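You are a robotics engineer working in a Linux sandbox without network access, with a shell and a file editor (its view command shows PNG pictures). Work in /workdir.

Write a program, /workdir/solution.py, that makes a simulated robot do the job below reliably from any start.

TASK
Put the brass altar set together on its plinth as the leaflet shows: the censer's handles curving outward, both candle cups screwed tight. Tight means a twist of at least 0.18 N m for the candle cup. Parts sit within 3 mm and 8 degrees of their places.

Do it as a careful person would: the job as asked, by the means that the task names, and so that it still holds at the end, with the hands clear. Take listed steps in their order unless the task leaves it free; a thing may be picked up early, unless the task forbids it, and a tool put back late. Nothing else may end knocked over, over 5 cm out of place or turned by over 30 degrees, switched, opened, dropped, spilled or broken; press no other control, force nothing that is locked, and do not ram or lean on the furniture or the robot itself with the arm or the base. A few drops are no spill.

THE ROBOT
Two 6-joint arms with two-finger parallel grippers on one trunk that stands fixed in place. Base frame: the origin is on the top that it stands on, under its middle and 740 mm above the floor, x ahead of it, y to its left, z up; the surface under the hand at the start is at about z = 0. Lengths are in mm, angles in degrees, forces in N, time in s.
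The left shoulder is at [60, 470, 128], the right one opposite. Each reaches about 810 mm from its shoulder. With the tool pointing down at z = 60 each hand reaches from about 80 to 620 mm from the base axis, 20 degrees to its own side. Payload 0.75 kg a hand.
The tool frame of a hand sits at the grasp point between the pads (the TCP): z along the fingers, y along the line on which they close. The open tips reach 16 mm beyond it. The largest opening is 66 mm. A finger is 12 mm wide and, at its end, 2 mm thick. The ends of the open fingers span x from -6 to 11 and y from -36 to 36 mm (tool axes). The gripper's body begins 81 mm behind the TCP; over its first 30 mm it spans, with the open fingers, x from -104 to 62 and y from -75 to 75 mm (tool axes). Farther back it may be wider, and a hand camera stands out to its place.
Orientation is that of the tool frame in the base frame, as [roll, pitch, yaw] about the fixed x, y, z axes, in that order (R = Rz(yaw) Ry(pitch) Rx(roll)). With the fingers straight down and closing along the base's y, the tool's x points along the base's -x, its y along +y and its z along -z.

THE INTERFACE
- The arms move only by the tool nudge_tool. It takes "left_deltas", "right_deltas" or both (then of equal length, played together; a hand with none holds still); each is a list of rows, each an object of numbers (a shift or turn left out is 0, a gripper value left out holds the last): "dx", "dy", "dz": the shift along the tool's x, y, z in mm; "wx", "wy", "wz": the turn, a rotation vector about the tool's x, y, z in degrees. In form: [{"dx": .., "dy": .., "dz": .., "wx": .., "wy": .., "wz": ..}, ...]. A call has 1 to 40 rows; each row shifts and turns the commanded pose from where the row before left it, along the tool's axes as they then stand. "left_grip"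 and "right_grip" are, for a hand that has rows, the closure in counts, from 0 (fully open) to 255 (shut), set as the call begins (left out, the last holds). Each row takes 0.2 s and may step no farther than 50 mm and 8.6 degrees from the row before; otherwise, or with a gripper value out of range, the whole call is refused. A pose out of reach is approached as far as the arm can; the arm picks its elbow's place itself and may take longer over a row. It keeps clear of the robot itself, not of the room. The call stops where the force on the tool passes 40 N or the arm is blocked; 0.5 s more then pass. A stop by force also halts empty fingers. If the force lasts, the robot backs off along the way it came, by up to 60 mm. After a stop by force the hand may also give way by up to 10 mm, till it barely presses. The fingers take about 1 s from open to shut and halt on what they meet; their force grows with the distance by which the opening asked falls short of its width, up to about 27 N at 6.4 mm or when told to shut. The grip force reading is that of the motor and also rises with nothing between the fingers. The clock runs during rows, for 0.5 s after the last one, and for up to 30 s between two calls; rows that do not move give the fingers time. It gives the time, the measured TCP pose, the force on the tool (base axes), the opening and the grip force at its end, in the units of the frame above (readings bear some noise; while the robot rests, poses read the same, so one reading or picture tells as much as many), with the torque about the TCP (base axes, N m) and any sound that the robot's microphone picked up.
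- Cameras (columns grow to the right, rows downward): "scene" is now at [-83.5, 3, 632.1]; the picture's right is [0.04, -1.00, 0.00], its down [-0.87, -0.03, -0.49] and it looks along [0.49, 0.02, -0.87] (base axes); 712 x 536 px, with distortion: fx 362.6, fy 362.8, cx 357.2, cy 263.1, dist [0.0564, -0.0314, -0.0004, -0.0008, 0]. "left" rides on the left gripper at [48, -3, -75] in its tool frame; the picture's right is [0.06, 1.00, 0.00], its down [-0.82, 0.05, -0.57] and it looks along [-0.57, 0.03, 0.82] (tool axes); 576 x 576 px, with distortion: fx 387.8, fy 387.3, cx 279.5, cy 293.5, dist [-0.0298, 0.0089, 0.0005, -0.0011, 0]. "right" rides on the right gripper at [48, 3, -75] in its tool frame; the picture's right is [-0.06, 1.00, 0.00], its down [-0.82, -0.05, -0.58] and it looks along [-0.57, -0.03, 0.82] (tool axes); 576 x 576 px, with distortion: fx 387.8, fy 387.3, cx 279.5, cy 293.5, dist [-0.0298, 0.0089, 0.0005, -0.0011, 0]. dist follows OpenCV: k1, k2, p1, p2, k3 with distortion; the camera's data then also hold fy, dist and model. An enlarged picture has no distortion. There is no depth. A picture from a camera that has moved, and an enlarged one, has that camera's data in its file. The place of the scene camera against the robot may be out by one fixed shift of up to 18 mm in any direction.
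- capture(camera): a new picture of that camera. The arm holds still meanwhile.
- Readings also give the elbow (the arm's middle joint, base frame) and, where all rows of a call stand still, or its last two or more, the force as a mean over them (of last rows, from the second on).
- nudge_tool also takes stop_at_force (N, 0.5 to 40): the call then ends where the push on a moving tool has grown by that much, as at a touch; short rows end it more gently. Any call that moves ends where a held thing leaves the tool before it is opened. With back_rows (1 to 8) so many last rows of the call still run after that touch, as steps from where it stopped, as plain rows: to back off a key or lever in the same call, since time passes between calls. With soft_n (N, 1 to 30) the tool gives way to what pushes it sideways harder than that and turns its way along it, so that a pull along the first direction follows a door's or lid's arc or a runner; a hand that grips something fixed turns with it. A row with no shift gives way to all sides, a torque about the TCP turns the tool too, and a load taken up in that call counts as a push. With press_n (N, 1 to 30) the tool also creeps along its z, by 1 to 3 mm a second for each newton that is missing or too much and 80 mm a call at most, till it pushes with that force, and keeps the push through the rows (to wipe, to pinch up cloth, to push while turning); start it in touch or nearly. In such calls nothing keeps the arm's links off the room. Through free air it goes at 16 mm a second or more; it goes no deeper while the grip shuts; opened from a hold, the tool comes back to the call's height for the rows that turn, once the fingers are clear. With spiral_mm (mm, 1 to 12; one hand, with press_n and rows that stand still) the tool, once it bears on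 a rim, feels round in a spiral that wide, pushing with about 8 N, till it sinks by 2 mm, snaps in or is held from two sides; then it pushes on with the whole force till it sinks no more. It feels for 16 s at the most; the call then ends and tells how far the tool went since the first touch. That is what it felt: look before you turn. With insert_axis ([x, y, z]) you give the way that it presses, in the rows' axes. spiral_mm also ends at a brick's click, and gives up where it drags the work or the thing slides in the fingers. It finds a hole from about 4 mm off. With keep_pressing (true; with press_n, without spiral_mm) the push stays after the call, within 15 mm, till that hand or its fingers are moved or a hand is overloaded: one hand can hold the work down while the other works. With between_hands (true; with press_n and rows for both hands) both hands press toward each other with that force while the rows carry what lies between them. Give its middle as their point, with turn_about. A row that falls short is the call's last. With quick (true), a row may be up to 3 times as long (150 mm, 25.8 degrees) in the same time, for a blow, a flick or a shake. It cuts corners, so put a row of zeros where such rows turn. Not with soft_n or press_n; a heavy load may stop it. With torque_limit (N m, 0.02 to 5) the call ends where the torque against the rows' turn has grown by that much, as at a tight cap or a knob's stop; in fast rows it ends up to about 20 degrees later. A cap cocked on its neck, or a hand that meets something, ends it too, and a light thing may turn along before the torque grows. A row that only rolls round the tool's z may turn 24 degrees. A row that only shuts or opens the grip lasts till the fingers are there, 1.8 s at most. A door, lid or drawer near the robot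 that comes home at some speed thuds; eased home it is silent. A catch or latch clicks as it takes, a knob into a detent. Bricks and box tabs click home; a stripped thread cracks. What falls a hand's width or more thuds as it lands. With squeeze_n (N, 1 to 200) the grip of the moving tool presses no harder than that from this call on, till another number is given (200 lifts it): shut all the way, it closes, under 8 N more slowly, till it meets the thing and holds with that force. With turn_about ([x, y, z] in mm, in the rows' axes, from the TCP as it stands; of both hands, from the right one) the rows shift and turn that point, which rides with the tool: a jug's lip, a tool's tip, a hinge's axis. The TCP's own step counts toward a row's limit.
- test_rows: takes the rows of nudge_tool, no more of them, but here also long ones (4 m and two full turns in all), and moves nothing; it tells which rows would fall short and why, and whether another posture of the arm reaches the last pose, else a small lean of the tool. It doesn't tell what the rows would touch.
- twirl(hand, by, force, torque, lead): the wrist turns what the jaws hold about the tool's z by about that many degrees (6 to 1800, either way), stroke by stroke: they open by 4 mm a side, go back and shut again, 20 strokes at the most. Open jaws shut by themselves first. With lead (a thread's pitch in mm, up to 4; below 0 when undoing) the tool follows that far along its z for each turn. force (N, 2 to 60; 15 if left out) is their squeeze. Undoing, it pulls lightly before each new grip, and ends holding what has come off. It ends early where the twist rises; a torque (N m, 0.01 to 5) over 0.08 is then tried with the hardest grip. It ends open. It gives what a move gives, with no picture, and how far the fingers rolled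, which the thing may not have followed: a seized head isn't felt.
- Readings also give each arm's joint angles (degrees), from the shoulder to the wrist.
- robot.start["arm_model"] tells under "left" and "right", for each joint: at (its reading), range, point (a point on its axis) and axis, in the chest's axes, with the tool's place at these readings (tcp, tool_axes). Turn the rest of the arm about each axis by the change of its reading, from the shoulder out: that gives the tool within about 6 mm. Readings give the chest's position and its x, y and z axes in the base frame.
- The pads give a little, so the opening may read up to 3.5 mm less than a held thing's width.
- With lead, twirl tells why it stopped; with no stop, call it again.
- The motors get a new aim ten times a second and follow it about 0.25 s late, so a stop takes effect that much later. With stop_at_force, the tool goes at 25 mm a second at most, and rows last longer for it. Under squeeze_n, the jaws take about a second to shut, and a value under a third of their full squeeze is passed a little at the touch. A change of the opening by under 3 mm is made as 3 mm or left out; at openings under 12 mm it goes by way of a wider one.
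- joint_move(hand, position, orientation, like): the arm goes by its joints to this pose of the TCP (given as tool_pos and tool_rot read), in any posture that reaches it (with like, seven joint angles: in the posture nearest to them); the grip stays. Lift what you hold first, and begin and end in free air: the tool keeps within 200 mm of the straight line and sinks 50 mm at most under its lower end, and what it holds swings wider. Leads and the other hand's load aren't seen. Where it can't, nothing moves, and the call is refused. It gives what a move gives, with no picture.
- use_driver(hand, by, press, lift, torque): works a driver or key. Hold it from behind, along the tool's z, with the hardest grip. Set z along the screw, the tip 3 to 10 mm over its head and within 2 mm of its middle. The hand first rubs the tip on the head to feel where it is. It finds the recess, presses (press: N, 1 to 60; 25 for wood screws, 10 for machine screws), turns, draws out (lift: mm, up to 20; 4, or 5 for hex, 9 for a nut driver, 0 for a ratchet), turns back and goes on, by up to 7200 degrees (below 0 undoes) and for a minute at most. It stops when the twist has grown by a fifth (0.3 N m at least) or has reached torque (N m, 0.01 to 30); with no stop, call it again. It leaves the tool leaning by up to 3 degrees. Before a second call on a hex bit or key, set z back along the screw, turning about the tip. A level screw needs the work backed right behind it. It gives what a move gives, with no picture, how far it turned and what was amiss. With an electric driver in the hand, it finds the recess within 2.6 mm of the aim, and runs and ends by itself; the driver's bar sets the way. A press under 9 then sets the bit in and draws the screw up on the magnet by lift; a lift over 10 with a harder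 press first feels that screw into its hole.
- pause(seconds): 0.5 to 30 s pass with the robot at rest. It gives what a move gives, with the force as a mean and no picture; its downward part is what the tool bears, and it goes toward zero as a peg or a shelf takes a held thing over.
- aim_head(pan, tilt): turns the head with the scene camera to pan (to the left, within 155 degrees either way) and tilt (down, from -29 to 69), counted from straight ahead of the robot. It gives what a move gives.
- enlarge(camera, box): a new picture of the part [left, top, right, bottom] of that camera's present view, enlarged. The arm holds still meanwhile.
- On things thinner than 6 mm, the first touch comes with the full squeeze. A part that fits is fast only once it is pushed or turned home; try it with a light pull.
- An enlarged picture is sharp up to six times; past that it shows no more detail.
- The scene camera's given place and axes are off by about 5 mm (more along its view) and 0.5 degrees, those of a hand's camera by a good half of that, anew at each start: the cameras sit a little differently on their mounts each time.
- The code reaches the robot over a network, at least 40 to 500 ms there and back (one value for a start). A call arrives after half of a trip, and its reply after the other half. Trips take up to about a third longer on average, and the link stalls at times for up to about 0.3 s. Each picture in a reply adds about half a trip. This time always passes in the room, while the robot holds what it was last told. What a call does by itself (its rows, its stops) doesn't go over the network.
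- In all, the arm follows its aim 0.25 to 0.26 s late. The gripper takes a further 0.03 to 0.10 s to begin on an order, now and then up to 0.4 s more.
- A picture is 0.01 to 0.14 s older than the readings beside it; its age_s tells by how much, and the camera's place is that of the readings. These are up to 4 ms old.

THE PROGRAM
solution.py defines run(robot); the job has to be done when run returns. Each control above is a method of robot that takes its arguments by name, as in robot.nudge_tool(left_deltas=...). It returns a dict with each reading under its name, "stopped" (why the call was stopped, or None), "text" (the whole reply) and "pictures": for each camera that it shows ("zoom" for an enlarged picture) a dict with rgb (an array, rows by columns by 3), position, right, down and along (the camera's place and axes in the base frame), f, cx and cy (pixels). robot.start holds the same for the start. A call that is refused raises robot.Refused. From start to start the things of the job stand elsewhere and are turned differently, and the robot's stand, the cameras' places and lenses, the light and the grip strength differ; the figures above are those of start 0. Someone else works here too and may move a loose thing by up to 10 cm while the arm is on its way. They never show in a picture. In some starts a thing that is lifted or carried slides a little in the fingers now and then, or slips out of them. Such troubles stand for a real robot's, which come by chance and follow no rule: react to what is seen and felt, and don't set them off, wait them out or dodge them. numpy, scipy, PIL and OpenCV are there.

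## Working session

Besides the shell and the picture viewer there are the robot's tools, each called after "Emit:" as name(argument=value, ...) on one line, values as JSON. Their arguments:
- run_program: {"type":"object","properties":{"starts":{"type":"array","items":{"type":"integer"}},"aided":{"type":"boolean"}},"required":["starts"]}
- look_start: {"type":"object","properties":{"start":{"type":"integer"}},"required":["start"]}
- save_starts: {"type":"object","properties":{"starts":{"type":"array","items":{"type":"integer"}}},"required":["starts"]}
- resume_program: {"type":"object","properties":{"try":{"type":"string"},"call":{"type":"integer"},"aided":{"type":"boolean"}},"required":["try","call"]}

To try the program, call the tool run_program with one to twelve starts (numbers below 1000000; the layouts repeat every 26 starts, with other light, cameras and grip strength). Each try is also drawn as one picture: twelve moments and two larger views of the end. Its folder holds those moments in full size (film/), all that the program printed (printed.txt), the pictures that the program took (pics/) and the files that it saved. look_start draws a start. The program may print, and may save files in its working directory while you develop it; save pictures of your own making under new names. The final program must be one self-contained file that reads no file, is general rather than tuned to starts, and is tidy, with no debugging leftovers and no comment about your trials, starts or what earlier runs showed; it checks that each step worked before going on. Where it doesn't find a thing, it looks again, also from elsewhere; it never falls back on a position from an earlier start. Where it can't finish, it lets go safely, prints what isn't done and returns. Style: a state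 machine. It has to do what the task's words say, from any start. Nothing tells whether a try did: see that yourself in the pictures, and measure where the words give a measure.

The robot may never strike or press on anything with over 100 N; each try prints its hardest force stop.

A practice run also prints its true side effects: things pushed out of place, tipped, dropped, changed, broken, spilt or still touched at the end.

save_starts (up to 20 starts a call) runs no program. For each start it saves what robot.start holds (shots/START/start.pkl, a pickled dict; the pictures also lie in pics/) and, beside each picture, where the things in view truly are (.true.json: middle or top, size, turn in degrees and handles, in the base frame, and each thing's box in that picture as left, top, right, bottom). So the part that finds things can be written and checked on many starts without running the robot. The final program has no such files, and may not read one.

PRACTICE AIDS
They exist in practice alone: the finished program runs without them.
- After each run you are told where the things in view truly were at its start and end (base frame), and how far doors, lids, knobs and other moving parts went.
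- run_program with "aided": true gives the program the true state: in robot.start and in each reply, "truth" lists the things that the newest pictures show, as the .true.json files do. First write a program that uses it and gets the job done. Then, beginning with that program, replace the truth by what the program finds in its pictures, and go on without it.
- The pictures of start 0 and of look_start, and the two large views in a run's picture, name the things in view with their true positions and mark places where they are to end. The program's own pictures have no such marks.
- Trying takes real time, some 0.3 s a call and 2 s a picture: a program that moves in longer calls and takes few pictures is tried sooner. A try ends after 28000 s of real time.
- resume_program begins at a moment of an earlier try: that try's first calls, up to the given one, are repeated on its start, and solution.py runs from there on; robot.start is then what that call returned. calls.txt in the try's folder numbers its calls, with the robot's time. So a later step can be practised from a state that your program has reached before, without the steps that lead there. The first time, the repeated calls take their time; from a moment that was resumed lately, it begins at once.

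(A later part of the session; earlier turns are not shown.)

```bash
cd /workdir; cat src/a_geometry.py src/b_shapes.py
```

```text
import itertools
from collections import namedtuple
from functools import cached_property

import cv2
import numpy as np
from scipy.spatial.transform import Rotation


# ---------------------------------------------------------------- poses (mm, degrees)

UP = np.array([0.0, 0.0, 1.0])


def rot(vector):
    """The rotation matrix of a rotation vector."""
    return cv2.Rodrigues(np.radians(np.asarray(vector, float)))[0]


def rotvec(R):
    return np.degrees(Rotation.from_matrix(R).as_rotvec())


def spin(axis, angle):
    """The pose, or poses, turned by the angle about x, y or z."""
    angle = np.radians(angle)
    T = np.zeros(np.shape(angle) + (4, 4))
    i = "xyz".index(axis)
    j, k = (i + 1) % 3, (i + 2) % 3
    T[..., i, i] = T[..., 3, 3] = 1
    T[..., j, j] = T[..., k, k] = np.cos(angle)
    T[..., k, j] = np.sin(angle)
    T[..., j, k] = -T[..., k, j]
    return T


def pose(R=np.eye(3), p=(0, 0, 0)):
    T = np.zeros(np.broadcast_shapes(np.shape(R)[:-2], np.shape(p)[:-1]) + (4, 4))
    T[..., :3, :3], T[..., :3, 3], T[..., 3, 3] = R, p, 1
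    return T


def shift(x=0.0, y=0.0, z=0.0):
    return pose(p=np.stack(np.broadcast_arrays(x, y, z), axis=-1))


def inverse(T):
    R = np.swapaxes(T[..., :3, :3], -1, -2)
    return pose(R, -(R @ T[..., :3, 3:])[..., 0])


def apply(T, points):
    return np.asarray(points) @ T[:3, :3].T + T[:3, 3]


def from_twist(twist):
    return pose(rot(twist[3:]), twist[:3])


def to_twist(T):
    return np.concatenate([T[..., :3, 3], rotvec(T[..., :3, :3])], axis=-1)


def blend(A, B, f):
    """The pose at fraction f of the straight way from A to B."""
    turn = rotvec(A[:3, :3].T @ B[:3, :3])
    return pose(A[:3, :3] @ rot(turn * f), A[:3, 3] + (B[:3, 3] - A[:3, 3]) * f)


def gap(A, B):
    """The distance and the angle between poses."""
    cosine = (np.sum(A[..., :3, :3] * B[..., :3, :3], axis=(-1, -2)) - 1) / 2
    return np.linalg.norm(A[..., :3, 3] - B[..., :3, 3], axis=-1), np.degrees(np.arccos(np.clip(cosine, -1, 1)))


def unit(v):
    v = np.asarray(v, float)
    return v / np.maximum(np.linalg.norm(v, axis=-1, keepdims=True), 1e-12)


def angle_between(a, b):
    return np.degrees(np.arccos(np.clip(np.sum(unit(a) * unit(b), axis=-1), -1, 1)))


def swing(a, b):
    """The smallest rotation that turns direction a into direction b."""
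    return rot(unit(np.cross(a, b)) * angle_between(a, b))


def heading(v):
    return np.degrees(np.arctan2(v[..., 1], v[..., 0]))


def about(point, R):
    """The motion that turns by R about a point."""
    return pose(R, point - R @ point)


def orthonormal(R):
    U, _, Vt = np.linalg.svd(R)
    return U @ Vt


# ---------------------------------------------------------------- meshes

def skin(rings):
    """A closed solid through rings of equally many points, anticlockwise seen from above."""
    rings = np.asarray(rings, float)
    count, n = rings.shape[:2]
    faces = []
    for k in range(count - 1):
        for i in range(n):
            a, b = k * n + i, k * n + (i + 1) % n
            faces += [(a, b, b + n), (a, b + n, a + n)]
    last = (count - 1) * n
    for i in range(1, n - 1):
        faces += [(0, i + 1, i), (last, last + i, last + i + 1)]
    return rings.reshape(-1, 3), np.array(faces)


def stack(sections):
    """A solid through rectangles given as (z, x from, x to, y from, y to)."""
    return skin([[(x1, y1, z), (x0, y1, z), (x0, y0, z), (x1, y0, z)] for z, x0, x1, y0, y1 in sections])


def loft(sections, x=0.0):
    """A solid through rectangles given as (length, width, z), centred at x."""
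    return stack([(z, x - a / 2, x + a / 2, -b / 2, b / 2) for a, b, z in sections])


def slab(length, width, height, radius):
    """A box with rounded edges."""
    arc = np.radians(np.linspace(0, 90, 5))
    around = np.concatenate([arc + k * np.pi / 2 for k in range(4)])
    corners = np.repeat([(1, 1), (-1, 1), (-1, -1), (1, -1)], len(arc), axis=0) * (np.array([length, width]) / 2 - radius)
    lower = [(radius * max(np.sin(a), 0.05), radius * (1 - np.cos(a))) for a in arc]
    profile = lower + [(r, height - z) for r, z in lower[::-1]]
    return skin([np.c_[corners + r * np.c_[np.cos(around), np.sin(around)], np.full(len(around), z)] for r, z in profile])


def lathe(profile, segments=24):
    """A turned solid whose profile is given as (radius, z)."""
    t = np.arange(segments) * 2 * np.pi / segments
    return skin([np.c_[r * np.cos(t), r * np.sin(t), np.full(segments, z)] for r, z in profile])


def tube(profile, segments=24):
    """A turned solid with a bore: its profile is a closed loop."""
    vertices, faces = lathe(profile + profile[:1], segments)
    count = len(profile) * segments
    return vertices[:count], faces[:2 * count] % count


def bent_bar(sides, thickness):
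    """A flat bar in the xz plane through pairs of (outer, inner) points."""
    h = thickness / 2
    return skin([[(a[0], h, a[1]), (b[0], h, b[1]), (b[0], -h, b[1]), (a[0], -h, a[1])] for a, b in sides])


class Mesh:
    """Solids of one material, with what is needed to draw them and to keep clear of them."""

    def __init__(self, material, *solids, spacing=3.0):
        self.material, self.spacing = material, spacing
        offsets = np.cumsum([0] + [len(v) for v, _ in solids])
        self.vertices = np.vstack([v for v, _ in solids])
        self.faces = np.vstack([f + o for (_, f), o in zip(solids, offsets)])
        a, b, c = self.vertices[self.faces.T]
        self.normals = unit(np.cross(b - a, c - a))
        owners = {}
        for k, face in enumerate(self.faces.tolist()):
            for i, j in zip(face, face[1:] + face[:1]):
                owners.setdefault((min(i, j), max(i, j)), []).append(k)
        edges, sides = np.array(list(owners)), np.array(list(owners.values()))
        bend = np.sum(self.normals[sides[:, 0]] * self.normals[sides[:, 1]], axis=1)
        keep = bend < 0.9999
        self.edges, self.sides, self.creased = edges[keep], sides[keep], bend[keep] < 0.88
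        self.low, self.high = self.vertices.min(0), self.vertices.max(0)
        self.middle = (self.low + self.high) / 2
        self.radius = np.linalg.norm(self.vertices - self.middle, axis=1).max()

    @cached_property
    def cloud(self):
        """Points that cover the surface about a spacing apart."""
        points = []
        for corners in self.vertices[self.faces]:
            lengths = np.linalg.norm(corners - np.roll(corners, 1, axis=0), axis=1)
            a, b, tip = np.roll(corners, 1 - lengths.argmin(), axis=0)
            u, v = (np.linspace(0, 1, int(1.5 * n / self.spacing) + 2) for n in (lengths.min(), lengths.max()))
            base = a + (b - a) * u[:, None]
            points.append((base + (tip - base) * v[:, None, None]).reshape(-1, 3))
        points = np.vstack(points)
        return points[np.unique(np.floor(points / self.spacing), axis=0, return_index=True)[1]]
from a_geometry import *


# ---------------------------------------------------------------- the gripper

FULL_OPENING = 66.0
FINGERTIP = 16.0
PINCH = np.array([2.5, 0.0, 10.0])
# Sections of a finger, with y counted from its pad, and the boxes of the hand, as (z, x, x, y, y).
FINGER_SECTIONS = np.array([(-72, -19, 19, 6, 26), (-52, -27, 28, 5.5, 26), (-32, -19.7, 17.3, 4.9, 23.2),
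                            (-5, -9.8, 12.05, 2.1, 11), (FINGERTIP, -2.1, 7.9, 0, 1.5)])
HAND_BOXES = np.array([[(z, x0, x1, -y, y) for z in span] for span, x0, x1, y in [
    ((-105, -72), -20, 20, 75), ((-135, -80), -42, 32, 35), ((-95, -68), 36, 63, 16),
    ((-143, -91), -119, -40, 26), ((-200, -135), -36, 36, 36)]], float)
BOTH_FINGERS = FINGER_SECTIONS, FINGER_SECTIONS[:, [0, 1, 2, 4, 3]] * (1, 1, 1, -1, -1)
FINGER_ROOTS = [Mesh("black", stack(sections[:3]), spacing=5) for sections in BOTH_FINGERS]
FINGER_ENDS = [Mesh("black", stack(sections[2:])) for sections in BOTH_FINGERS]
HAND = Mesh("black", *map(stack, HAND_BOXES), spacing=8)


def finger_distances(points, closed, opened):
    """How far points in tool axes lie from the room that the fingers sweep between two openings."""
    x, y, z = points[..., 0], np.abs(points[..., 1]), points[..., 2]
    x0, x1, y0, y1 = (np.interp(z, FINGER_SECTIONS[:, 0], column) for column in FINGER_SECTIONS.T[1:])
    return box_distances(np.maximum(x0 - x, x - x1), np.maximum(closed / 2 + y0 - y, y - opened / 2 - y1),
                         np.maximum(FINGER_SECTIONS[0, 0] - z, z - FINGERTIP))


def hand_distances(points):
    """How far points in tool axes lie from the gripper's body."""
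    x, y, z = points[..., 0], np.abs(points[..., 1]), points[..., 2]
    return np.min([box_distances(np.maximum(x0 - x, x - x1), y - y1, np.maximum(z0 - z, z - z1))
                   for (z0, x0, x1, _, y1), (z1, *_) in HAND_BOXES], axis=0)


def box_distances(*beyond):
    """The signed distance from a box, given how far a point lies beyond its faces on each axis."""
    return np.sqrt(sum(np.maximum(d, 0) ** 2 for d in beyond)) + np.minimum(np.max(beyond, axis=0), 0)


# ---------------------------------------------------------------- the things on the table

FRAME_PITCH = 135.0
LUG_PITCH = 59.4


def plinth_frame(x, length):
    return loft([(length + 11.4, 63.4, 24), (length + 11.4, 63.4, 30), (length + 5, 57, 30),
                 (length + 1, 53, 28), (length + 1, 53, 24.01)], x)


def socket(x, outer, bottom, top, inner, depth):
    return loft([(outer, outer, bottom), (outer, outer, top), (inner + 2.4, inner + 2.4, top),
                 (inner, inner, top - 1.2), (inner, inner, top - depth)], x)


Pinch = namedtuple("Pinch", "point closing width cost")
Grasps = namedtuple("Grasps", "poses widths costs")
X_AXIS, Y_AXIS = (1, 0, 0), (0, 1, 0)
UPRIGHT, UPSIDE_DOWN = np.eye(4), spin("y", 180)


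class Kind:
    """A kind of thing: its shape, its symmetry, where it can be pinched and how it can lie."""

    def __init__(self, name, count, mesh, symmetry, pinches=(), steady=(UPRIGHT,), fallen=()):
        self.name, self.count, self.mesh, self.pinches = name, count, mesh, pinches
        self.round = symmetry is None
        self.copies = spin("z", np.linspace(0, 360, symmetry or 24, endpoint=False))
        self.steady = [self.settled(T) for T in steady]
        self.rests = self.steady + [self.settled(T) for T in fallen]

    def settled(self, T):
        """The thing turned as in T and lying on the table with its middle over the origin."""
        x, y, _ = apply(T, self.mesh.middle)
        return shift(-x, -y, -apply(T, self.mesh.vertices)[:, 2].min()) @ T

    @cached_property
    def grasps(self):
        """The tool poses, in the part's frame, at which only the pads touch it."""
        found = []
        for pinch, side, angle in itertools.product(self.pinches, (1, -1), range(0, 360, 10)):
            y = side * unit(pinch.closing)
            z = rot(y * angle) @ unit(np.cross(y, np.cross(y, UP)))
            T = pose(np.array([np.cross(y, z), y, z]).T, pinch.point) @ pose(p=-PINCH)
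            points = apply(inverse(T), self.mesh.cloud)
            if finger_distances(points, pinch.width, pinch.width).min() > -0.3 and hand_distances(points).min() > 10:
                found.append((T, pinch.width, pinch.cost))
        return Grasps(*map(np.array, zip(*found)))


PLINTH = Kind("plinth", 1, Mesh(
    "red wood", slab(370, 110, 24, 2.5), plinth_frame(-FRAME_PITCH, 52), plinth_frame(0, 72),
    plinth_frame(FRAME_PITCH, 52), spacing=4), 2)

BLOCK = Kind("handle block", 1, Mesh(
    "light wood", slab(110, 50, 10, 1), *(socket(x, 20.4, 10, 24, 9.9, 13) for x in (-28.2, 28.2))), 2)

LEAFLET = Kind("leaflet", 1, Mesh("paper", loft([(420, 193, 0), (420, 4, 265)]), spacing=12), 2)

FOOT = Kind("candlestick foot", 2, Mesh(
    "brass", loft([(52, 52, 0), (52, 52, 16)]), lathe([(24.1, 16), (21.6, 20.6), (10.7, 28), (9.1, 33.5)], 32),
    lathe([(2.95, 33.5), (2.95, 107.8), (1.75, 109)], 16)),
    4, [Pinch((0, 0, 48), Y_AXIS, 6, 0), Pinch((0, 0, 48), (1, 1, 0), 6, 0.1)],
    [UPRIGHT], [spin("y", 90), spin("y", 104.6)])

STAND = Kind("censer stand", 1, Mesh(
    "brass", loft([(72, 52, 0), (72, 52, 15.5), (48, 36, 26), (48, 36, 38), (40.2, 28.2, 38), (37.2, 25.2, 36.5),
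                   (37.2, 25.2, 26)])),
    2, [Pinch((0, 0, 33), Y_AXIS, 36, 0), Pinch((0, 0, 33), X_AXIS, 48, 0.3), Pinch((0, 0, 8), Y_AXIS, 52, 1)],
    [UPRIGHT], [UPSIDE_DOWN, spin("x", 90), spin("y", 90)])

BOWL = Kind("censer bowl", 1, Mesh(
    "brass", loft([(36, 24, 0), (36, 24, 12), (48, 35, 12), (80, 51, 22), (94, 56, 35), (94.4, 56.2, 72),
                   (89.6, 51.4, 72), (89.2, 51.2, 34)]),
    *(socket(x, 16.2, 34.7, 54, 9.6, 16) for x in (-LUG_PITCH, LUG_PITCH)),
    *(loft([(8, 12, 36), (8, 12, 50)], x) for x in (-48, 48))),
    2, [Pinch((0, 0, 58), Y_AXIS, 56, 0)],
    [UPRIGHT], [UPSIDE_DOWN, spin("x", 90)])

LID = Kind("censer lid", 1, Mesh(
    "brass", loft([(85, 48, 0), (85, 48, 9), (96, 58, 9), (96, 58, 9.5), (60, 36.5, 23.2), (21, 20, 29.4)]),
    lathe([(5.75, 29.4), (5.75, 35.5), (9.3, 39.3), (9.55, 48.2), (0.3, 61)])),
    2, [Pinch((0, 0, 44), rot(UP * a) @ Y_AXIS, 19, 0) for a in (0, 45, 90, 135)],
    [UPRIGHT], [spin("x", 151), spin("y", 133)])

HANDLE = Kind("censer handle", 2, Mesh(
    "brass", loft([(9, 9, 0), (9, 9, 16)]),
    bent_bar([((5.5, 16), (-5.5, 16)), ((5.8, 46), (-5.4, 49.2)), ((19, 60), (10.4, 66.9)), ((25.8, 60.4), (24.6, 68))], 12)),
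    1, [Pinch((0, 0, 26), X_AXIS, 11.5, 0), Pinch((4, 0, 53), Y_AXIS, 12, 0)],
    [spin("x", 90), spin("x", -90)], [])

STEM = Kind("candlestick stem", 2, Mesh(
    "brass", tube([(4.35, 0), (10.5, 0), (10.2, 3.8), (8, 8), (11.7, 18), (12.7, 28), (11.7, 38), (8, 48),
                   (10.2, 52.2), (10.5, 56), (4.35, 56), (3.45, 55.1), (3.45, 0.9)])),
    None, [Pinch((0, 0, 29), Y_AXIS, 25.3, 0)],
    [UPRIGHT], [spin("y", 94)])

DISH = Kind("drip dish", 2, Mesh(
    "brass", tube([(4.25, 0), (10, 0), (10, 5), (29, 5), (29, 16), (26.6, 16), (26.6, 7.3), (3.25, 7.3), (3.25, 1)], 40)),
    None, [Pinch((0, 0, 11), Y_AXIS, 58, 0)],
    [UPRIGHT], [UPSIDE_DOWN])

CUP = Kind("candle cup", 2, Mesh(
    "brass", lathe([(3.2, 12), (3.2, 1.1), (4.3, 0), (8.9, 0), (8.9, 13), (13.3, 18), (13.3, 36), (10.4, 36), (10.4, 20)])),
    None, [Pinch((0, 0, 26), Y_AXIS, 26.6, 0)],
    [spin("y", 76), UPRIGHT], [UPSIDE_DOWN, spin("y", 90)])

# A place takes one part of a kind. Its seat is given in the frame of the place that bears it
# (None for the plinth), and the part enters it from above over the given depth.
Place = namedtuple("Place", "kind bearer seat depth")
PLACES = {
    "first foot": Place(FOOT, None, shift(-FRAME_PITCH, 0, 24), 6),
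    "second foot": Place(FOOT, None, shift(FRAME_PITCH, 0, 24), 6),
    "stand": Place(STAND, None, shift(z=24), 6),
    "bowl": Place(BOWL, "stand", shift(z=26), 12),
    "lid": Place(LID, "bowl", shift(z=63), 9),
    "first handle": Place(HANDLE, "bowl", shift(-LUG_PITCH, 0, 38) @ spin("z", 180), 16),
    "second handle": Place(HANDLE, "bowl", shift(LUG_PITCH, 0, 38), 16),
    "first stem": Place(STEM, "first foot", shift(z=33.5), 75.5),
    "second stem": Place(STEM, "second foot", shift(z=33.5), 75.5),
    "first dish": Place(DISH, "first foot", shift(z=89.5), 19.5),
    "second dish": Place(DISH, "second foot", shift(z=89.5), 19.5),
    "first cup": Place(CUP, "first foot", shift(z=96.8), 12.2),
    "second cup": Place(CUP, "second foot", shift(z=96.8), 12.2),
}
PARTS = [FOOT, STAND, BOWL, LID, HANDLE, STEM, DISH, CUP]
```

```bash
cd /workdir; cat src/c_vision.py; cat dev/u.py; cat dev/arm1.py
```

```text
from b_shapes import *


# ---------------------------------------------------------------- frames and how well they are known

class Frame:
    """A pose relative to a parent frame."""

    size = 6

    def __init__(self, T, parent=None):
        self.T, self.parent = T, parent

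    def move(self, step):
        self.T = self.T @ from_twist(step)

    def levers(self):
        """The twists of the frame that a unit step in each of its unknowns brings about."""
        return np.eye(6)

    def chain(self):
        return [self] + (self.parent.chain() if self.parent else [])

    @property
    def world(self):
        return self.parent.world @ self.T if self.parent else self.T


class Body(Frame):
    """A frame with a shape."""

    def __init__(self, mesh, T, parent=None):
        super().__init__(T, parent)
        self.mesh = mesh

    @property
    def middle(self):
        return apply(self.world, self.mesh.middle)


class Belief:
    """The joint uncertainty of all frames that pictures can correct."""

    def __init__(self):
        self.slots, self.covariance = {}, np.zeros((0, 0))

    def reset(self, frame, sigma, axes=None):
        """Starts the frame's uncertainty anew."""
        if frame not in self.slots:
            self.slots[frame] = np.arange(frame.size) + len(self.covariance)
            self.covariance = np.pad(self.covariance, (0, frame.size))
        slot = self.slots[frame]
        self.covariance[slot, :] = self.covariance[:, slot] = 0
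        self.loosen(frame, sigma, axes)

    def loosen(self, frame, sigma, axes=None):
        """Adds uncertainty: mm along and degrees about the axes of a pose in the world, or the frame's own."""
        spread = np.diag(np.asarray(sigma, float))
        if axes is not None:
            T = inverse(frame.world) @ axes
            R, swept = T[:3, :3], np.radians(np.cross(T[:3, 3], T[:3, :3].T)).T
            spread = np.block([[R, swept], [np.zeros((3, 3)), R]]) @ spread
        self.covariance[np.ix_(self.slots[frame], self.slots[frame])] += spread @ spread.T

    def move(self, step):
        for frame, slot in self.slots.items():
            frame.move(step[slot])

    def save(self):
        return dict(self.slots), self.covariance.copy(), [dict(vars(frame)) for frame in self.slots]

    def restore(self, saved):
        self.slots, self.covariance = dict(saved[0]), saved[1].copy()
        for frame, state in zip(self.slots, saved[2]):
            vars(frame).update(state)

    def levers(self, body, camera, points, slopes):
        """How the unknowns move points of a body, relative to a camera, along the given directions."""
        J = np.zeros((len(points), len(self.covariance)))
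        carrying, viewing = body.chain(), camera.chain()
        for frame in set(carrying) ^ set(viewing):
            if frame in self.slots:
                T = frame.world
                turning = np.radians(np.cross(points - T[:3, 3], slopes))
                J[:, self.slots[frame]] = np.c_[slopes @ T[:3, :3], turning @ T[:3, :3]] @ frame.levers()
                J[:, self.slots[frame]] *= 1 if frame in carrying else -1
        return J

    def doubt(self, body, point, other):
        """The covariance, in world axes, of a point of a body relative to another frame."""
        J = self.levers(body, other, np.tile(apply(body.world, point), (3, 1)), np.eye(3))
        return J @ self.covariance @ J.T


# ---------------------------------------------------------------- pictures

TABLE = np.array([(-130, -680), (730, 680)])


def on_table(points, border=0):
    """Which points lie over the part of the table on which things can be."""
    return np.all((points[..., :2] > TABLE[0] + border) & (points[..., :2] < TABLE[1] - border), axis=-1)


def camera_pose(picture):
    axes = np.array([picture["right"], picture["down"], picture["along"]], float).T
    return pose(orthonormal(axes), picture["position"])


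class View:
    """An undistorted picture and the frame of the camera that took it."""

    def __init__(self, picture, frame):
        self.frame = frame
        self.focal = np.array([picture["f"], picture.get("fy", picture["f"])], float)
        self.centre = np.array([picture["cx"], picture["cy"]], float)
        rgb = np.ascontiguousarray(picture["rgb"], np.uint8)
        self.size = np.array(rgb.shape[1::-1])
        if picture.get("dist") is not None:
            K = np.array([[self.focal[0], 0, self.centre[0]], [0, self.focal[1], self.centre[1]], [0, 0, 1]])
            maps = cv2.initUndistortRectifyMap(K, np.asarray(picture["dist"], float), None, K,
                                               rgb.shape[1::-1], cv2.CV_32FC1)
            rgb = cv2.remap(rgb, *maps, cv2.INTER_CUBIC, borderMode=cv2.BORDER_REPLICATE)
        self.rgb = cv2.GaussianBlur(rgb.astype(np.float32), (0, 0), 0.6)

    def pixels(self, points):
        """Pixels of points given in the camera's frame."""
        return points[..., :2] / np.maximum(points[..., 2:], 1.0) * self.focal + self.centre

    def project(self, points):
        return self.pixels(apply(inverse(self.frame.world), points))

    def scale(self, point):
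        """Pixels to the millimetre at a point."""
        return self.focal[0] / max(apply(inverse(self.frame.world), point)[2], 1.0)

    def rays(self, pixels):
        flat = (np.asarray(pixels, float) - self.centre) / self.focal
        return np.concatenate([flat, np.ones(flat.shape[:-1] + (1,))], axis=-1)

    def on_level(self, pixels, z):
        """Where the lines of sight through the pixels reach the height z."""
        T = self.frame.world
        d = self.rays(pixels) @ T[:3, :3].T
        return T[:3, 3] + d * (z - T[2, 3]) / np.minimum(d[..., 2:], -1e-3)

    def holds(self, pixels, border=0):
        return np.all((pixels >= border) & (pixels <= self.size - 1 - border), axis=-1)

    def sample(self, pixels):
        return cv2.remap(self.rgb, pixels.astype(np.float32), None, cv2.INTER_LINEAR, borderMode=cv2.BORDER_REPLICATE)

    @cached_property
    def tones(self):
        """For each material a map from -1 to 1 of how much a pixel looks like it."""
        logs = np.log(np.maximum(self.rgb, 0) + 12)
        red, yellow = logs[..., 0] - logs[..., 1], logs[..., 1] - logs[..., 2]
        columns, rows = np.mgrid[4:self.size[0]:8, 4:self.size[1]:8].reshape(2, -1)
        table = on_table(self.on_level(np.c_[columns, rows], 0)) & (red + yellow < -0.2)[rows, columns]
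        if table.sum() > 100:
            red = red - np.median(red[rows, columns][table]) - 0.21
            yellow = yellow - np.median(yellow[rows, columns][table]) - 0.17
        brass = (yellow - 0.6 * red - 0.27) / 0.12
        glare = (self.rgb[..., :2].min(2) - 225) / 30
        maps = {"brass": np.maximum(brass, np.minimum(glare, 0.4)),
                "red wood": np.minimum(red - 0.17, red - yellow - 0.12) / 0.1,
                "light wood": np.minimum(np.minimum(red - 0.08, yellow - 0.12), 0.15 - np.abs(yellow - red - 0.03)) / 0.06,
                "paper": np.minimum((red + yellow + 0.19) / 0.1, logs.mean(2) * 3 - 12.5)}
        return {material: np.clip(tone, -1, 1) for material, tone in maps.items()}

    def cast(self, bodies, pixels):
        """For each pixel the index of the nearest body (-1 for none) and its depth."""
        rays = self.rays(pixels).astype(np.float32)
        nearness, index = np.full(len(rays), 1e-6, np.float32), np.full(len(rays), -1)
        to_camera = inverse(self.frame.world)
        for k, body in enumerate(bodies):
            vertices = apply(to_camera @ body.world, body.mesh.vertices)
            if vertices[:, 2].max() < 1:
                continue
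            outline = self.pixels(vertices)
            near = np.flatnonzero(np.all((pixels >= outline.min(0)) & (pixels <= outline.max(0)), axis=1))
            if not len(near):
                continue
            a, b, c = vertices[body.mesh.faces.T]
            planes = np.array([np.cross(b, c), np.cross(c, a), np.cross(a, b)])
            volume = np.sum(planes[0] * a, axis=1)
            front = volume < -1e-3
            if not front.any():
                continue
            planes = (planes[:, front] / volume[front, None]).astype(np.float32)
            u, v, w = planes @ rays[near].T
            found = ((u + v + w) * (np.minimum(np.minimum(u, v), w) >= 0)).max(0)
            nearer = found > nearness[near]
            nearness[near[nearer]], index[near[nearer]] = found[nearer], k
        return index, 1 / nearness

    def paint(self, canvas, mesh, T, value, zoom=1.0, corner=(0, 0)):
        """Fills the silhouette of a mesh on a canvas that shows the picture, zoomed, from a corner on."""
        T = inverse(self.frame.world) @ T
        vertices = apply(T, mesh.vertices)
        front = np.sum((mesh.normals @ T[:3, :3].T) * vertices[mesh.faces[:, 0]], axis=1) < 0
        faces = mesh.faces[front & (vertices[mesh.faces, 2].min(1) > 10)]
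        pixels = (self.pixels(vertices) + 0.5) * zoom - 0.5 - corner
        for triangle in np.round(np.clip(pixels, -3e4, 3e4) * 8).astype(np.int32)[faces]:
            cv2.fillConvexPoly(canvas, triangle, value, cv2.LINE_8, 3)


# ---------------------------------------------------------------- fitting shapes to pictures

# The mix of the logarithms of red, green and blue by which a material stands out from the others.
STANDS_OUT = {"brass": (0, 1, -1), "red wood": (1, -1, 0), "light wood": (1, 0, -1), "paper": (1, 0, -0.5),
              "black": (0, -0.4, -0.4)}
Marks = namedtuple("Marks", "view body points normals targets weights outline found")


def edge_samples(view, body, bodies, spacing=5.0):
    """Visible points on a body's edges, their normals in the picture, and which of them are outline."""
    mesh = body.mesh
    T = inverse(view.frame.world) @ body.world
    vertices = apply(T, mesh.vertices)
    front = (np.sum((mesh.normals @ T[:3, :3].T) * vertices[mesh.faces[:, 0]], axis=1) < 0)[mesh.sides]
    drawn = (front[:, 0] != front[:, 1]) | (mesh.creased & front.all(1))
    edges = mesh.edges[drawn & (vertices[mesh.edges, 2].min(1) > 15)]
    ends = view.pixels(vertices[edges])
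    lengths = np.linalg.norm(ends[:, 1] - ends[:, 0], axis=1)
    total = np.cumsum(lengths)
    places = np.arange(spacing / 2, lengths.sum(), max(spacing, lengths.sum() / 1200))
    k = np.searchsorted(total, places)
    along = 1 - (total[k] - places) / lengths[k]
    a, b = vertices[edges[k].T]
    points = a + (b - a) * (along * a[:, 2] / (along * a[:, 2] + (1 - along) * b[:, 2]))[:, None]
    normals = unit(ends[k, 1] - ends[k, 0])[:, ::-1] * (1, -1)
    inside = view.holds(view.pixels(points), 5)
    points, normals = points[inside], normals[inside]
    pixels = view.pixels(points)
    index, depth = view.cast(bodies, np.vstack([pixels, pixels + 1.5 * normals, pixels - 1.5 * normals]))
    index, depth = index.reshape(3, -1), depth.reshape(3, -1)
    alike = np.array([other.mesh.material == mesh.material for other in bodies] + [False])[index[1:]]
    mine = index[1:] == bodies.index(body)
    covered = (~mine & (depth[1:] < points[:, 2] - 4)).any(0)
    visible = (depth[0] > points[:, 2] - 0.7) & mine.any(0) & ~covered
    normals = np.where((alike[0] & ~alike[1])[:, None], -normals, normals)
    return apply(inverse(T), points[visible]), normals[visible], (alike[0] != alike[1])[visible]


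def find_edges(view, body, samples, reach):
    """Looks along the normals of a body's edges for the matching steps in the picture."""
    points, normals, outline = (v[samples[2] | (reach < 4.5)] for v in samples)
    if not len(points):
        return None
    pixels = view.project(apply(body.world, points))
    steps = np.arange(-np.ceil(reach) - 4, np.ceil(reach) + 4.1, 0.5)
    line = pixels[:, None] + normals[:, None] * steps[:, None]
    tangent = (normals[:, ::-1] * (1, -1))[:, None]
    colours = sum(view.sample(line + tangent * t) for t in (-1.5, 0, 1.5)) / 3
    logs = np.log(colours + 12)
    ratio = logs @ np.array(STANDS_OUT[body.mesh.material], np.float32)
    drop = (ratio[:, :-6] - ratio[:, 6:]) / 0.22
    change = np.linalg.norm(logs[:, :-4] - logs[:, 4:], axis=2)[:, 1:-1] / 0.22
    strength = np.where(outline[:, None], drop, change)
    offsets = steps[3:-3]
    peak = np.zeros(strength.shape, bool)
    peak[:, 1:-1] = (strength[:, 1:-1] >= strength[:, :-2]) & (strength[:, 1:-1] > strength[:, 2:])
    window = np.where(outline, reach, min(reach, 3.0))[:, None]
    score = np.tanh(strength / 1.5) * np.exp(-0.5 * (offsets / window) ** 2) * peak * (np.abs(offsets) <= window)
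    best, rows = score.argmax(1), np.arange(len(points))
    found = (score[rows, best] > 0) & (strength[rows, best] > 0.55)

    # The edge lies where the colour changes fastest; a parabola gives the fraction of a pixel.
    patch = colours[rows[:, None], np.clip(best[:, None] + 3 + np.arange(-5, 6), 0, len(steps) - 1)]
    slope = np.einsum("nkc,nc->nk", patch[:, 2:] - patch[:, :-2], unit(patch[:, 8] - patch[:, 2]))
    top = slope[:, 2:-2].argmax(1) + 2
    before, middle, after = (slope[rows, top + d] for d in (-1, 0, 1))
    fraction = np.clip(0.5 * (before - after) / np.minimum(before - 2 * middle + after, -1e-6), -1, 1)
    offset = offsets[best] + 0.5 * (top - 4 + fraction)

    # Neighbouring points share their errors, so a body counts as a limited number of them.
    weights = found * np.tanh(strength[rows, best] / 1.5) * np.where(outline, 1.0, 0.3)
    weights /= (1 + weights.sum() / 30) * (0.4 ** 2 + (0.15 * view.scale(body.middle)) ** 2)
    return Marks(view, body, points, normals, pixels + normals * offset[:, None], weights, outline, found)


def misses(marks):
    """How far, in pixels, each edge point lies from the step that was found for it."""
    return np.sum((marks.view.project(apply(marks.body.world, marks.points)) - marks.targets) * marks.normals, axis=1)


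class Fit:
    """Corrects a belief until the edges of bodies match the views: each sighting is a view and a body."""

    def __init__(self, belief, sightings, bodies, reach=12.0, first_step=None):
        self.belief = belief
        self.prior = np.linalg.inv(belief.covariance)
        self.moved = np.zeros(len(self.prior))
        if first_step is not None:
            self.move(first_step)
        for reach in [r for r in (30, 20, 12, 7, 4, 3, 2.5) if r <= reach]:
            marks = (find_edges(view, body, edge_samples(view, body, bodies), reach) for view, body in sightings)
            self.marks = [m for m in marks if m]
            for tolerance in (reach, reach * 0.6, reach * 0.45):
                information = self.adjust(tolerance)
        belief.covariance = np.linalg.inv(information)
        self.surprise = np.sqrt(self.moved @ self.prior @ self.moved)

    def move(self, step):
        self.belief.move(step)
        self.moved += step

    def adjust(self, tolerance):
        """One robust least-squares step."""
        information, pull = self.prior.copy(), self.prior @ self.moved
        for marks in self.marks:
            camera, points = marks.view.frame.world, apply(marks.body.world, marks.points)
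            seen = apply(inverse(camera), points)
            slopes = marks.normals * marks.view.focal / seen[:, 2:]
            slopes = np.c_[slopes, -np.sum(slopes * seen[:, :2], axis=1) / seen[:, 2]] @ camera[:3, :3].T
            J = self.belief.levers(marks.body, marks.view.frame, points, slopes)
            used = np.flatnonzero(J.any(0))
            J, miss = J[:, used], misses(marks)
            weights = marks.weights / (1 + (miss / tolerance) ** 2) ** 2
            information[np.ix_(used, used)] += J.T @ (J * weights[:, None])
            pull[used] += J.T @ (miss * weights)
        self.move(-np.linalg.solve(information, pull))
        return information

    def agreement(self, body=None, view=None):
        """The share of outline points that the pictures bear out, and how many there are."""
        chosen = [m for m in self.marks if body in (None, m.body) and view in (None, m.view)]
        hits = sum(np.sum(m.outline & m.found & (np.abs(misses(m)) < 1.0 + 0.3 * m.view.scale(m.body.middle)))
                   for m in chosen)
        count = sum(np.sum(m.outline) for m in chosen)
        return hits / max(count, 1), count
import sys; sys.path.insert(0,'/workdir/src')
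from c_vision import *
import pickle,json,time
np.set_printoptions(precision=2,suppress=True,linewidth=200)
BY={**{k.name:k for k in PARTS},'altar plinth':PLINTH,'handle block':BLOCK,'altar set leaflet':LEAFLET}
MESH={n:k.mesh for n,k in BY.items()}
def truth_pose(o):
    m=MESH[o['name']]; R=spin('z',o['yaw'])
    if o['name']=='candle cup' and o.get('tilt',0)>20: R=spin('z',o['yaw']+180)@spin('y',o['tilt'])
    if o['name']=='censer handle': R=R@spin('x',90)
    return pose(R[:3,:3],np.array(o['centre'])-R[:3,:3]@m.middle)
def shot(n): return pickle.load(open(f'/workdir/shots/{n}/start.pkl','rb')),json.load(open(f'/workdir/shots/{n}/pics/000_scene.true.json'))['things']
def sheet(ims,name,cols=4,size=500,aspect=1.0):
    rows=(len(ims)+cols-1)//cols; h=int(size*aspect); W=np.zeros((rows*h,cols*size,3),np.uint8)
    for j,im in enumerate(ims):
        f=min(size/im.shape[1],h/im.shape[0]); im=cv2.resize(im,None,fx=f,fy=f,interpolation=cv2.INTER_AREA if f<1 else cv2.INTER_CUBIC)[:h,:size]
        if im.ndim==2: im=np.dstack([im]*3)
        W[(j//cols)*h:(j//cols)*h+im.shape[0],(j%cols)*size:(j%cols)*size+im.shape[1]]=im
    cv2.imwrite(name,W[...,::-1])
def draw(view,bodies,watched=None,scale=1):
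    im=cv2.resize(view.rgb.clip(0,255).astype(np.uint8),None,fx=scale,fy=scale,interpolation=cv2.INTER_CUBIC)
    for b in watched or bodies:
        p,n,o=edge_samples(view,b,bodies,3.0/scale)
        for u,k in zip(view.project(apply(b.world,p)),o):
            x,y=np.round((u+.5)*scale-.5).astype(int); im[y:y+1+(scale>1),x:x+1+(scale>1)]=(255,0,255) if k else (0,255,255)
    return im
import sys; sys.path.insert(0,'/workdir/old')
from a_geometry import *
UPPER=np.array([59.55,0,300.]); FORE=300.; HAND=199.8
class Arm:
    def __init__(s,robot,side):
        s.robot,s.side=robot,side; s.sg=-1 if side=='left' else 1
        s.sh=np.array([60,-470*s.sg,128.]); s.take(robot.start); s.cmd=s.read; s.trim=np.zeros((2,6)); s.calls=0
    def take(s,r):
        s.r=r; s.read=pose(Rotation.from_euler('xyz',r[s.side+'_tool_rot'],degrees=True).as_matrix(),r[s.side+'_tool_pos']); s.q=s.ik(s.read)
    def fk(s,q):
        a,sh,e,r,p,t=q
        R=rot_z(a)@rot_y(sh+e)@rot_z(r)@rot_y(p)@rot_z(t)
        return pose(R,s.sh+rot_z(a)@(rot_y(sh)@UPPER+rot_y(sh+e)[:,2]*FORE)+R[:,2]*HAND)
    def ik(s,T):
        w=T[:3,3]-HAND*T[:3,2]-s.sh
        a=heading(w); h=np.hypot(w[0],w[1]); L1=np.linalg.norm(UPPER)
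        c=(w@w-L1*L1-FORE**2)/(2*L1*FORE)
        if abs(c)>0.999: return None
        b=np.arccos(c); up=np.arctan2(h,w[2])-np.arctan2(FORE*np.sin(b),L1+FORE*c)
        off=np.degrees(np.arctan2(UPPER[0],UPPER[2])); sh=np.degrees(up)-off; e=np.degrees(b)+off
        M=(rot_z(a)@rot_y(sh+e)).T@T[:3,:3]
        return np.array([a,sh,e,np.degrees(np.arctan2(M[1,2],M[0,2])),np.degrees(np.arccos(np.clip(M[2,2],-1,1))),np.degrees(np.arctan2(M[2,1],-M[2,0]))])
    def play(s,poses,**k):
        for i in range(0,len(poses),40):
            rows=[]
            for T in poses[i:i+40]:
                rows.append(dict(zip(('dx','dy','dz','wx','wy','wz'),map(float,to_twist(inverse(s.cmd)@T))))); s.cmd=T
            s.take(s.robot.nudge_tool(**{s.side+'_deltas':rows},**k)); s.calls+=1
            if s.r['stopped']: print('STOP',s.r['stopped']); s.cmd=s.read; break
    def sync(s,T):
        s.take(s.robot.joint_move(hand=s.side,position=list(map(float,T[:3,3])),orientation=list(map(float,Rotation.from_matrix(T[:3,:3]).as_euler('xyz',degrees=True))))); s.cmd=T
    def joint(s,T):
        q0,q1=s.ik(s.cmd),s.ik(T); n=2
        while True:
            f=np.arange(n+1)/n; P=[s.fk(q0+(q1-q0)*x) for x in f]
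            if all(gap(a,b)[0]<35 and gap(a,b)[1]<8 for a,b in zip(P,P[1:])): break
            n+=1
        s.play(P[1:]+P[-1:])
    def edges(s,q):
        w=(rot_y(q[1])@UPPER+rot_y(q[1]+q[2])[:,2]*FORE)[0]/400
        return np.array([[-.12,-2.1*w-.1,-.6,-.17,-.27,-.17],[.14,.55-.85*w,.3,.17,.2,.15]])+s.trim
    def glide(s,T,per=0.4,still=1,gain=.7,dead=.04,**k):
        q1=s.ik(T); dq=q1-s.q; d=np.sign(dq)*(np.abs(dq)>dead)
        lag0=s.ik(s.cmd)-s.q; E=s.edges(q1)
        lag=np.where(d>0,E[1],np.where(d<0,E[0],lag0))
        n=int(max(1,np.ceil(np.abs(dq).max()/per))); n=min(n,12); q0=s.q; T0=s.read
        P=[s.fk(s.ik(blend(T0,T,i/n))+lag) for i in range(1,n+1)]
        s.play(P+P[-1:]*still,**k)
        e=q1-s.q
        for j in range(6):
            if d[j]: s.trim[int(d[j]>0),j]+=gain*e[j]
        return d,dq,e
def tool(p,az,lean=0,roll=0): return pose(rot_z(az)@rot_y(180-lean)@rot_z(roll),p)
```

View /workdir/start0/pics/000_scene.png

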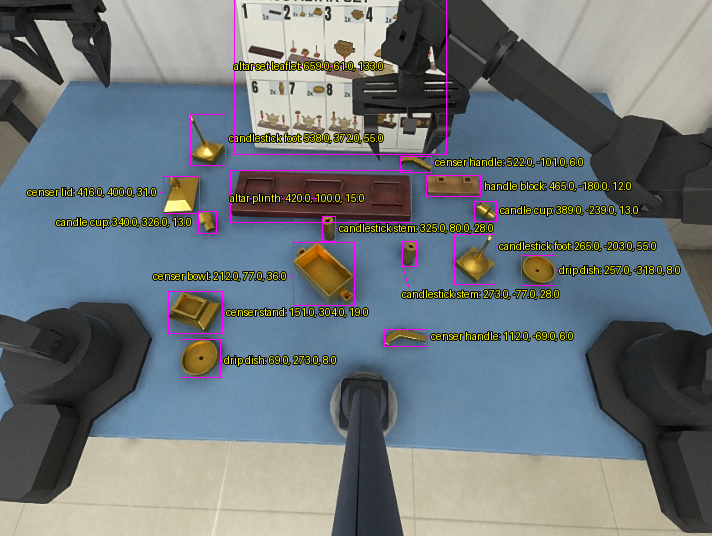

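```bash
cd /workdir; ls pics runs shots/0 shots/0/pics; python -c "
import json
d=json.load(open('shots/0/pics/000_scene.true.json'))
print(d.keys())
for t in d['things']: print(t)
"; cat dev/t9.py
```

```text
pics:

runs:
003_start2
004_start2
005_start2
006_start2
007_start12
007_start2
007_start3
007_start7
008_start2

shots/0:
pics
start.pkl

shots/0/pics:
000_left.json
000_left.png
000_left.true.json
000_right.json
000_right.png
000_right.true.json
000_scene.json
000_scene.png
000_scene.true.json
dict_keys(['time_s', 'things'])
{'name': 'altar plinth', 'centre': [420.0, 100.0, 15.0], 'size': [370.0, 110.0, 30.0], 'yaw': -90.0, 'tilt': 0, 'foot_top_z': [0.0, 30.0], 'box': [230, 170, 411, 222]}
{'name': 'censer stand', 'centre': [151.0, 304.0, 19.0], 'size': [72.0, 52.0, 38.0], 'yaw': 72.0, 'tilt': 0, 'foot_top_z': [0.0, 38.0], 'box': [168, 291, 222, 333]}
{'name': 'censer bowl', 'centre': [212.0, 77.0, 36.0], 'size': [134.0, 56.0, 72.0], 'yaw': 46.0, 'tilt': 0, 'foot_top_z': [0.0, 72.0], 'box': [293, 242, 354, 305]}
{'name': 'censer lid', 'centre': [416.0, 400.0, 31.0], 'size': [96.0, 58.0, 61.0], 'yaw': -174.0, 'tilt': 0, 'foot_top_z': [0.0, 61.0], 'box': [163, 176, 199, 213]}
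{'name': 'censer handle', 'centre': [522.0, -101.0, 6.0], 'size': [32.0, 12.0, 69.0], 'yaw': 143.0, 'tilt': 90, 'foot_top_z': [0.0, 12.0], 'box': [400, 156, 431, 172]}
{'name': 'candlestick foot', 'centre': [538.0, 372.0, 55.0], 'size': [52.0, 52.0, 109.0], 'yaw': -16.0, 'tilt': 0, 'foot_top_z': [0.0, 109.0], 'box': [190, 114, 225, 165]}
{'name': 'candlestick stem', 'centre': [325.0, 80.0, 28.0], 'size': [25.0, 25.0, 56.0], 'yaw': 75.0, 'tilt': 0, 'foot_top_z': [0.0, 56.0], 'box': [322, 216, 335, 241]}
{'name': 'drip dish', 'centre': [69.0, 273.0, 8.0], 'size': [58.0, 58.0, 16.0], 'yaw': -179.0, 'tilt': 0, 'foot_top_z': [0.0, 16.0], 'box': [181, 339, 220, 377]}
{'name': 'censer handle', 'centre': [112.0, -69.0, 6.0], 'size': [32.0, 12.0, 69.0], 'yaw': 169.0, 'tilt': 90, 'foot_top_z': [0.0, 12.0], 'box': [384, 329, 427, 346]}
{'name': 'candlestick foot', 'centre': [265.0, -203.0, 55.0], 'size': [52.0, 52.0, 109.0], 'yaw': 44.0, 'tilt': 0, 'foot_top_z': [0.0, 109.0], 'box': [454, 234, 495, 284]}
{'name': 'candlestick stem', 'centre': [273.0, -77.0, 28.0], 'size': [25.0, 25.0, 56.0], 'yaw': 18.0, 'tilt': 0, 'foot_top_z': [0.0, 56.0], 'box': [402, 241, 416, 266]}
{'name': 'drip dish', 'centre': [257.0, -318.0, 8.0], 'size': [58.0, 58.0, 16.0], 'yaw': -73.0, 'tilt': 0, 'foot_top_z': [0.0, 16.0], 'box': [521, 255, 555, 285]}
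{'name': 'candle cup', 'centre': [340.0, 326.0, 13.0], 'size': [27.0, 27.0, 36.0], 'yaw': -150.0, 'tilt': 76, 'foot_top_z': [-4.0, 31.0], 'box': [198, 211, 216, 233]}
{'name': 'candle cup', 'centre': [389.0, -239.0, 13.0], 'size': [27.0, 27.0, 36.0], 'yaw': -123.0, 'tilt': 76, 'foot_top_z': [-4.0, 31.0], 'box': [474, 201, 496, 221]}
{'name': 'handle block', 'centre': [465.0, -180.0, 12.0], 'size': [110.0, 50.0, 24.0], 'yaw': -90.0, 'tilt': 0, 'foot_top_z': [0.0, 24.0], 'box': [426, 175, 480, 196]}
{'name': 'altar set leaflet', 'centre': [659.0, 61.0, 133.0], 'size': [420.0, 193.0, 265.0], 'yaw': -90.0, 'tilt': 0, 'foot_top_z': [0.0, 265.0], 'box': [234, -16, 446, 154]}
from ba import *
np.set_printoptions(precision=2,suppress=True,linewidth=180)
Pp,res,BT,sf=pickle.load(open('ba3.pkl','rb'))
def chain(q,sh):
    a,s,e,r,p,t=q
    R1=rot_z(a);R2=R1@rot_y(s);R3=R1@rot_y(s+e);R4=R3@rot_z(r);R5=R4@rot_y(p);R6=R5@rot_z(t)
    el=sh+R2@[60,0,300]; w=el+R3@[0,0,300]; tcp=w+R6[:,2]*199.8
    axes=[UP,R1[:,1],R1[:,1],R3[:,2],R4[:,1],R6[:,2]]; pts=[sh,sh,el,w,w,w]
    J=np.array([np.r_[np.radians(np.cross(ax,tcp-pt)),ax] for ax,pt in zip(axes,pts)]).T
    return J,axes,pts,el,w,[R1,R2,R3,R4,R5,R6],tcp
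def feats(q,sh,which):
    J,axes,pts,el,w,Rs,tcp=chain(q,sh); F={}
    Z=np.zeros((3,3))
    F['q']=J
    F['base']=np.r_[np.eye(3),Z]
    F['tilt']=np.array([np.r_[np.radians(np.cross(ax,tcp-sh)),ax] for ax in np.eye(3)[:2]]).T
    F['tool']=np.r_[Rs[5],Z]
    F['toolr']=np.r_[Z,Rs[5]][:,:2]
    F['len']=np.array([np.r_[unit(el-sh),0,0,0],np.r_[unit(w-el),0,0,0]]).T
    masses=[(0.8,(sh+el)/2,1),(0.9,(el+w)/2,2),(1.0,w+Rs[5]@[-15,0,70],5)]
    tau=np.array([sum(m*np.cross(c-pts[j],[0,0,-9.8])@axes[j]/1000 for m,c,k in masses if k>=j) for j in range(6)])
    F['grav']=(J*tau)[:,1:5]
    F['gain']=J*q/100
    F['sin']=np.c_[J*np.sin(np.radians(q)),J*np.cos(np.radians(q))]
    return np.hstack([F[k] for k in which]),sum([[k]*F[k].shape[1] for k in which],[])
for side in('left','right'):
    sg=-1 if side=='left' else 1; sh=np.array([60,-470*sg,128.])
    rows=[];n=0
    for tag,sd,r,T,ag,H in res:
        n+=1
        if sd!=side or ag<0.7 or (tag[0] in 'hr' and len(tag)==2 and n%8): continue
        R=read_pose(r,side); qq=np.array(r[side+'_joint angles'])[[0,1,3,4,5,6]]*[sg,1,1,sg,1,sg]
        e=np.r_[T[:3,3]-R[:3,3],rotvec(T[:3,:3]@R[:3,:3].T)]
        rows.append((tag,qq,e))
    print(side,len(rows))
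    W=np.array([1,1,1,4,4,4.])
    for which in(['q'],['q','tool'],['q','tool','base'],['q','tool','base','grav'],['q','tool','base','grav','len'],['q','tool','base','grav','toolr'],['q','tool','base','grav','tilt'],['q','tool','base','grav','gain'],['q','tool','base','grav','sin'],['q','tool','base','grav','len','toolr','tilt','gain']):
        A=np.vstack([feats(q,sh,which)[0]*W[:,None] for _,q,e in rows]); b=np.concatenate([e*W for _,q,e in rows])
        x=np.linalg.solve(A.T@A+np.eye(A.shape[1])*.02,A.T@b); r=(b-A@x).reshape(-1,6)/W
        print(which,np.sqrt((r**2).mean(0)),np.abs(r[:,:3]).max().round(1)); 
        if len(which) in(4,5) : print('   ',x)
    which=['q','tool','base','grav','len','tilt']
    A=np.array([feats(q,sh,which)[0]*W[:,None] for _,q,e in rows]); b=np.array([e*W for _,q,e in rows]); w=np.ones(len(rows))
    for it in range(10):
        AA=(A*w[:,None,None]).reshape(-1,A.shape[2]); bb=(b*w[:,None]).ravel()
        x=np.linalg.solve(AA.T@AA+np.eye(A.shape[2])*.01,AA.T@bb); r=b-A@x; w=1/(1+(np.linalg.norm(r,axis=1)/1.5)**2)
    print(x)
    for (tag,q,e),rr in zip(rows,r/W):
        if np.linalg.norm(rr[:3])>1.0 or tag!='rand': print(tag[:12].ljust(12),q.round(0),e.round(1),rr.round(1))
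    print(np.median(np.abs(r/W),0))
```

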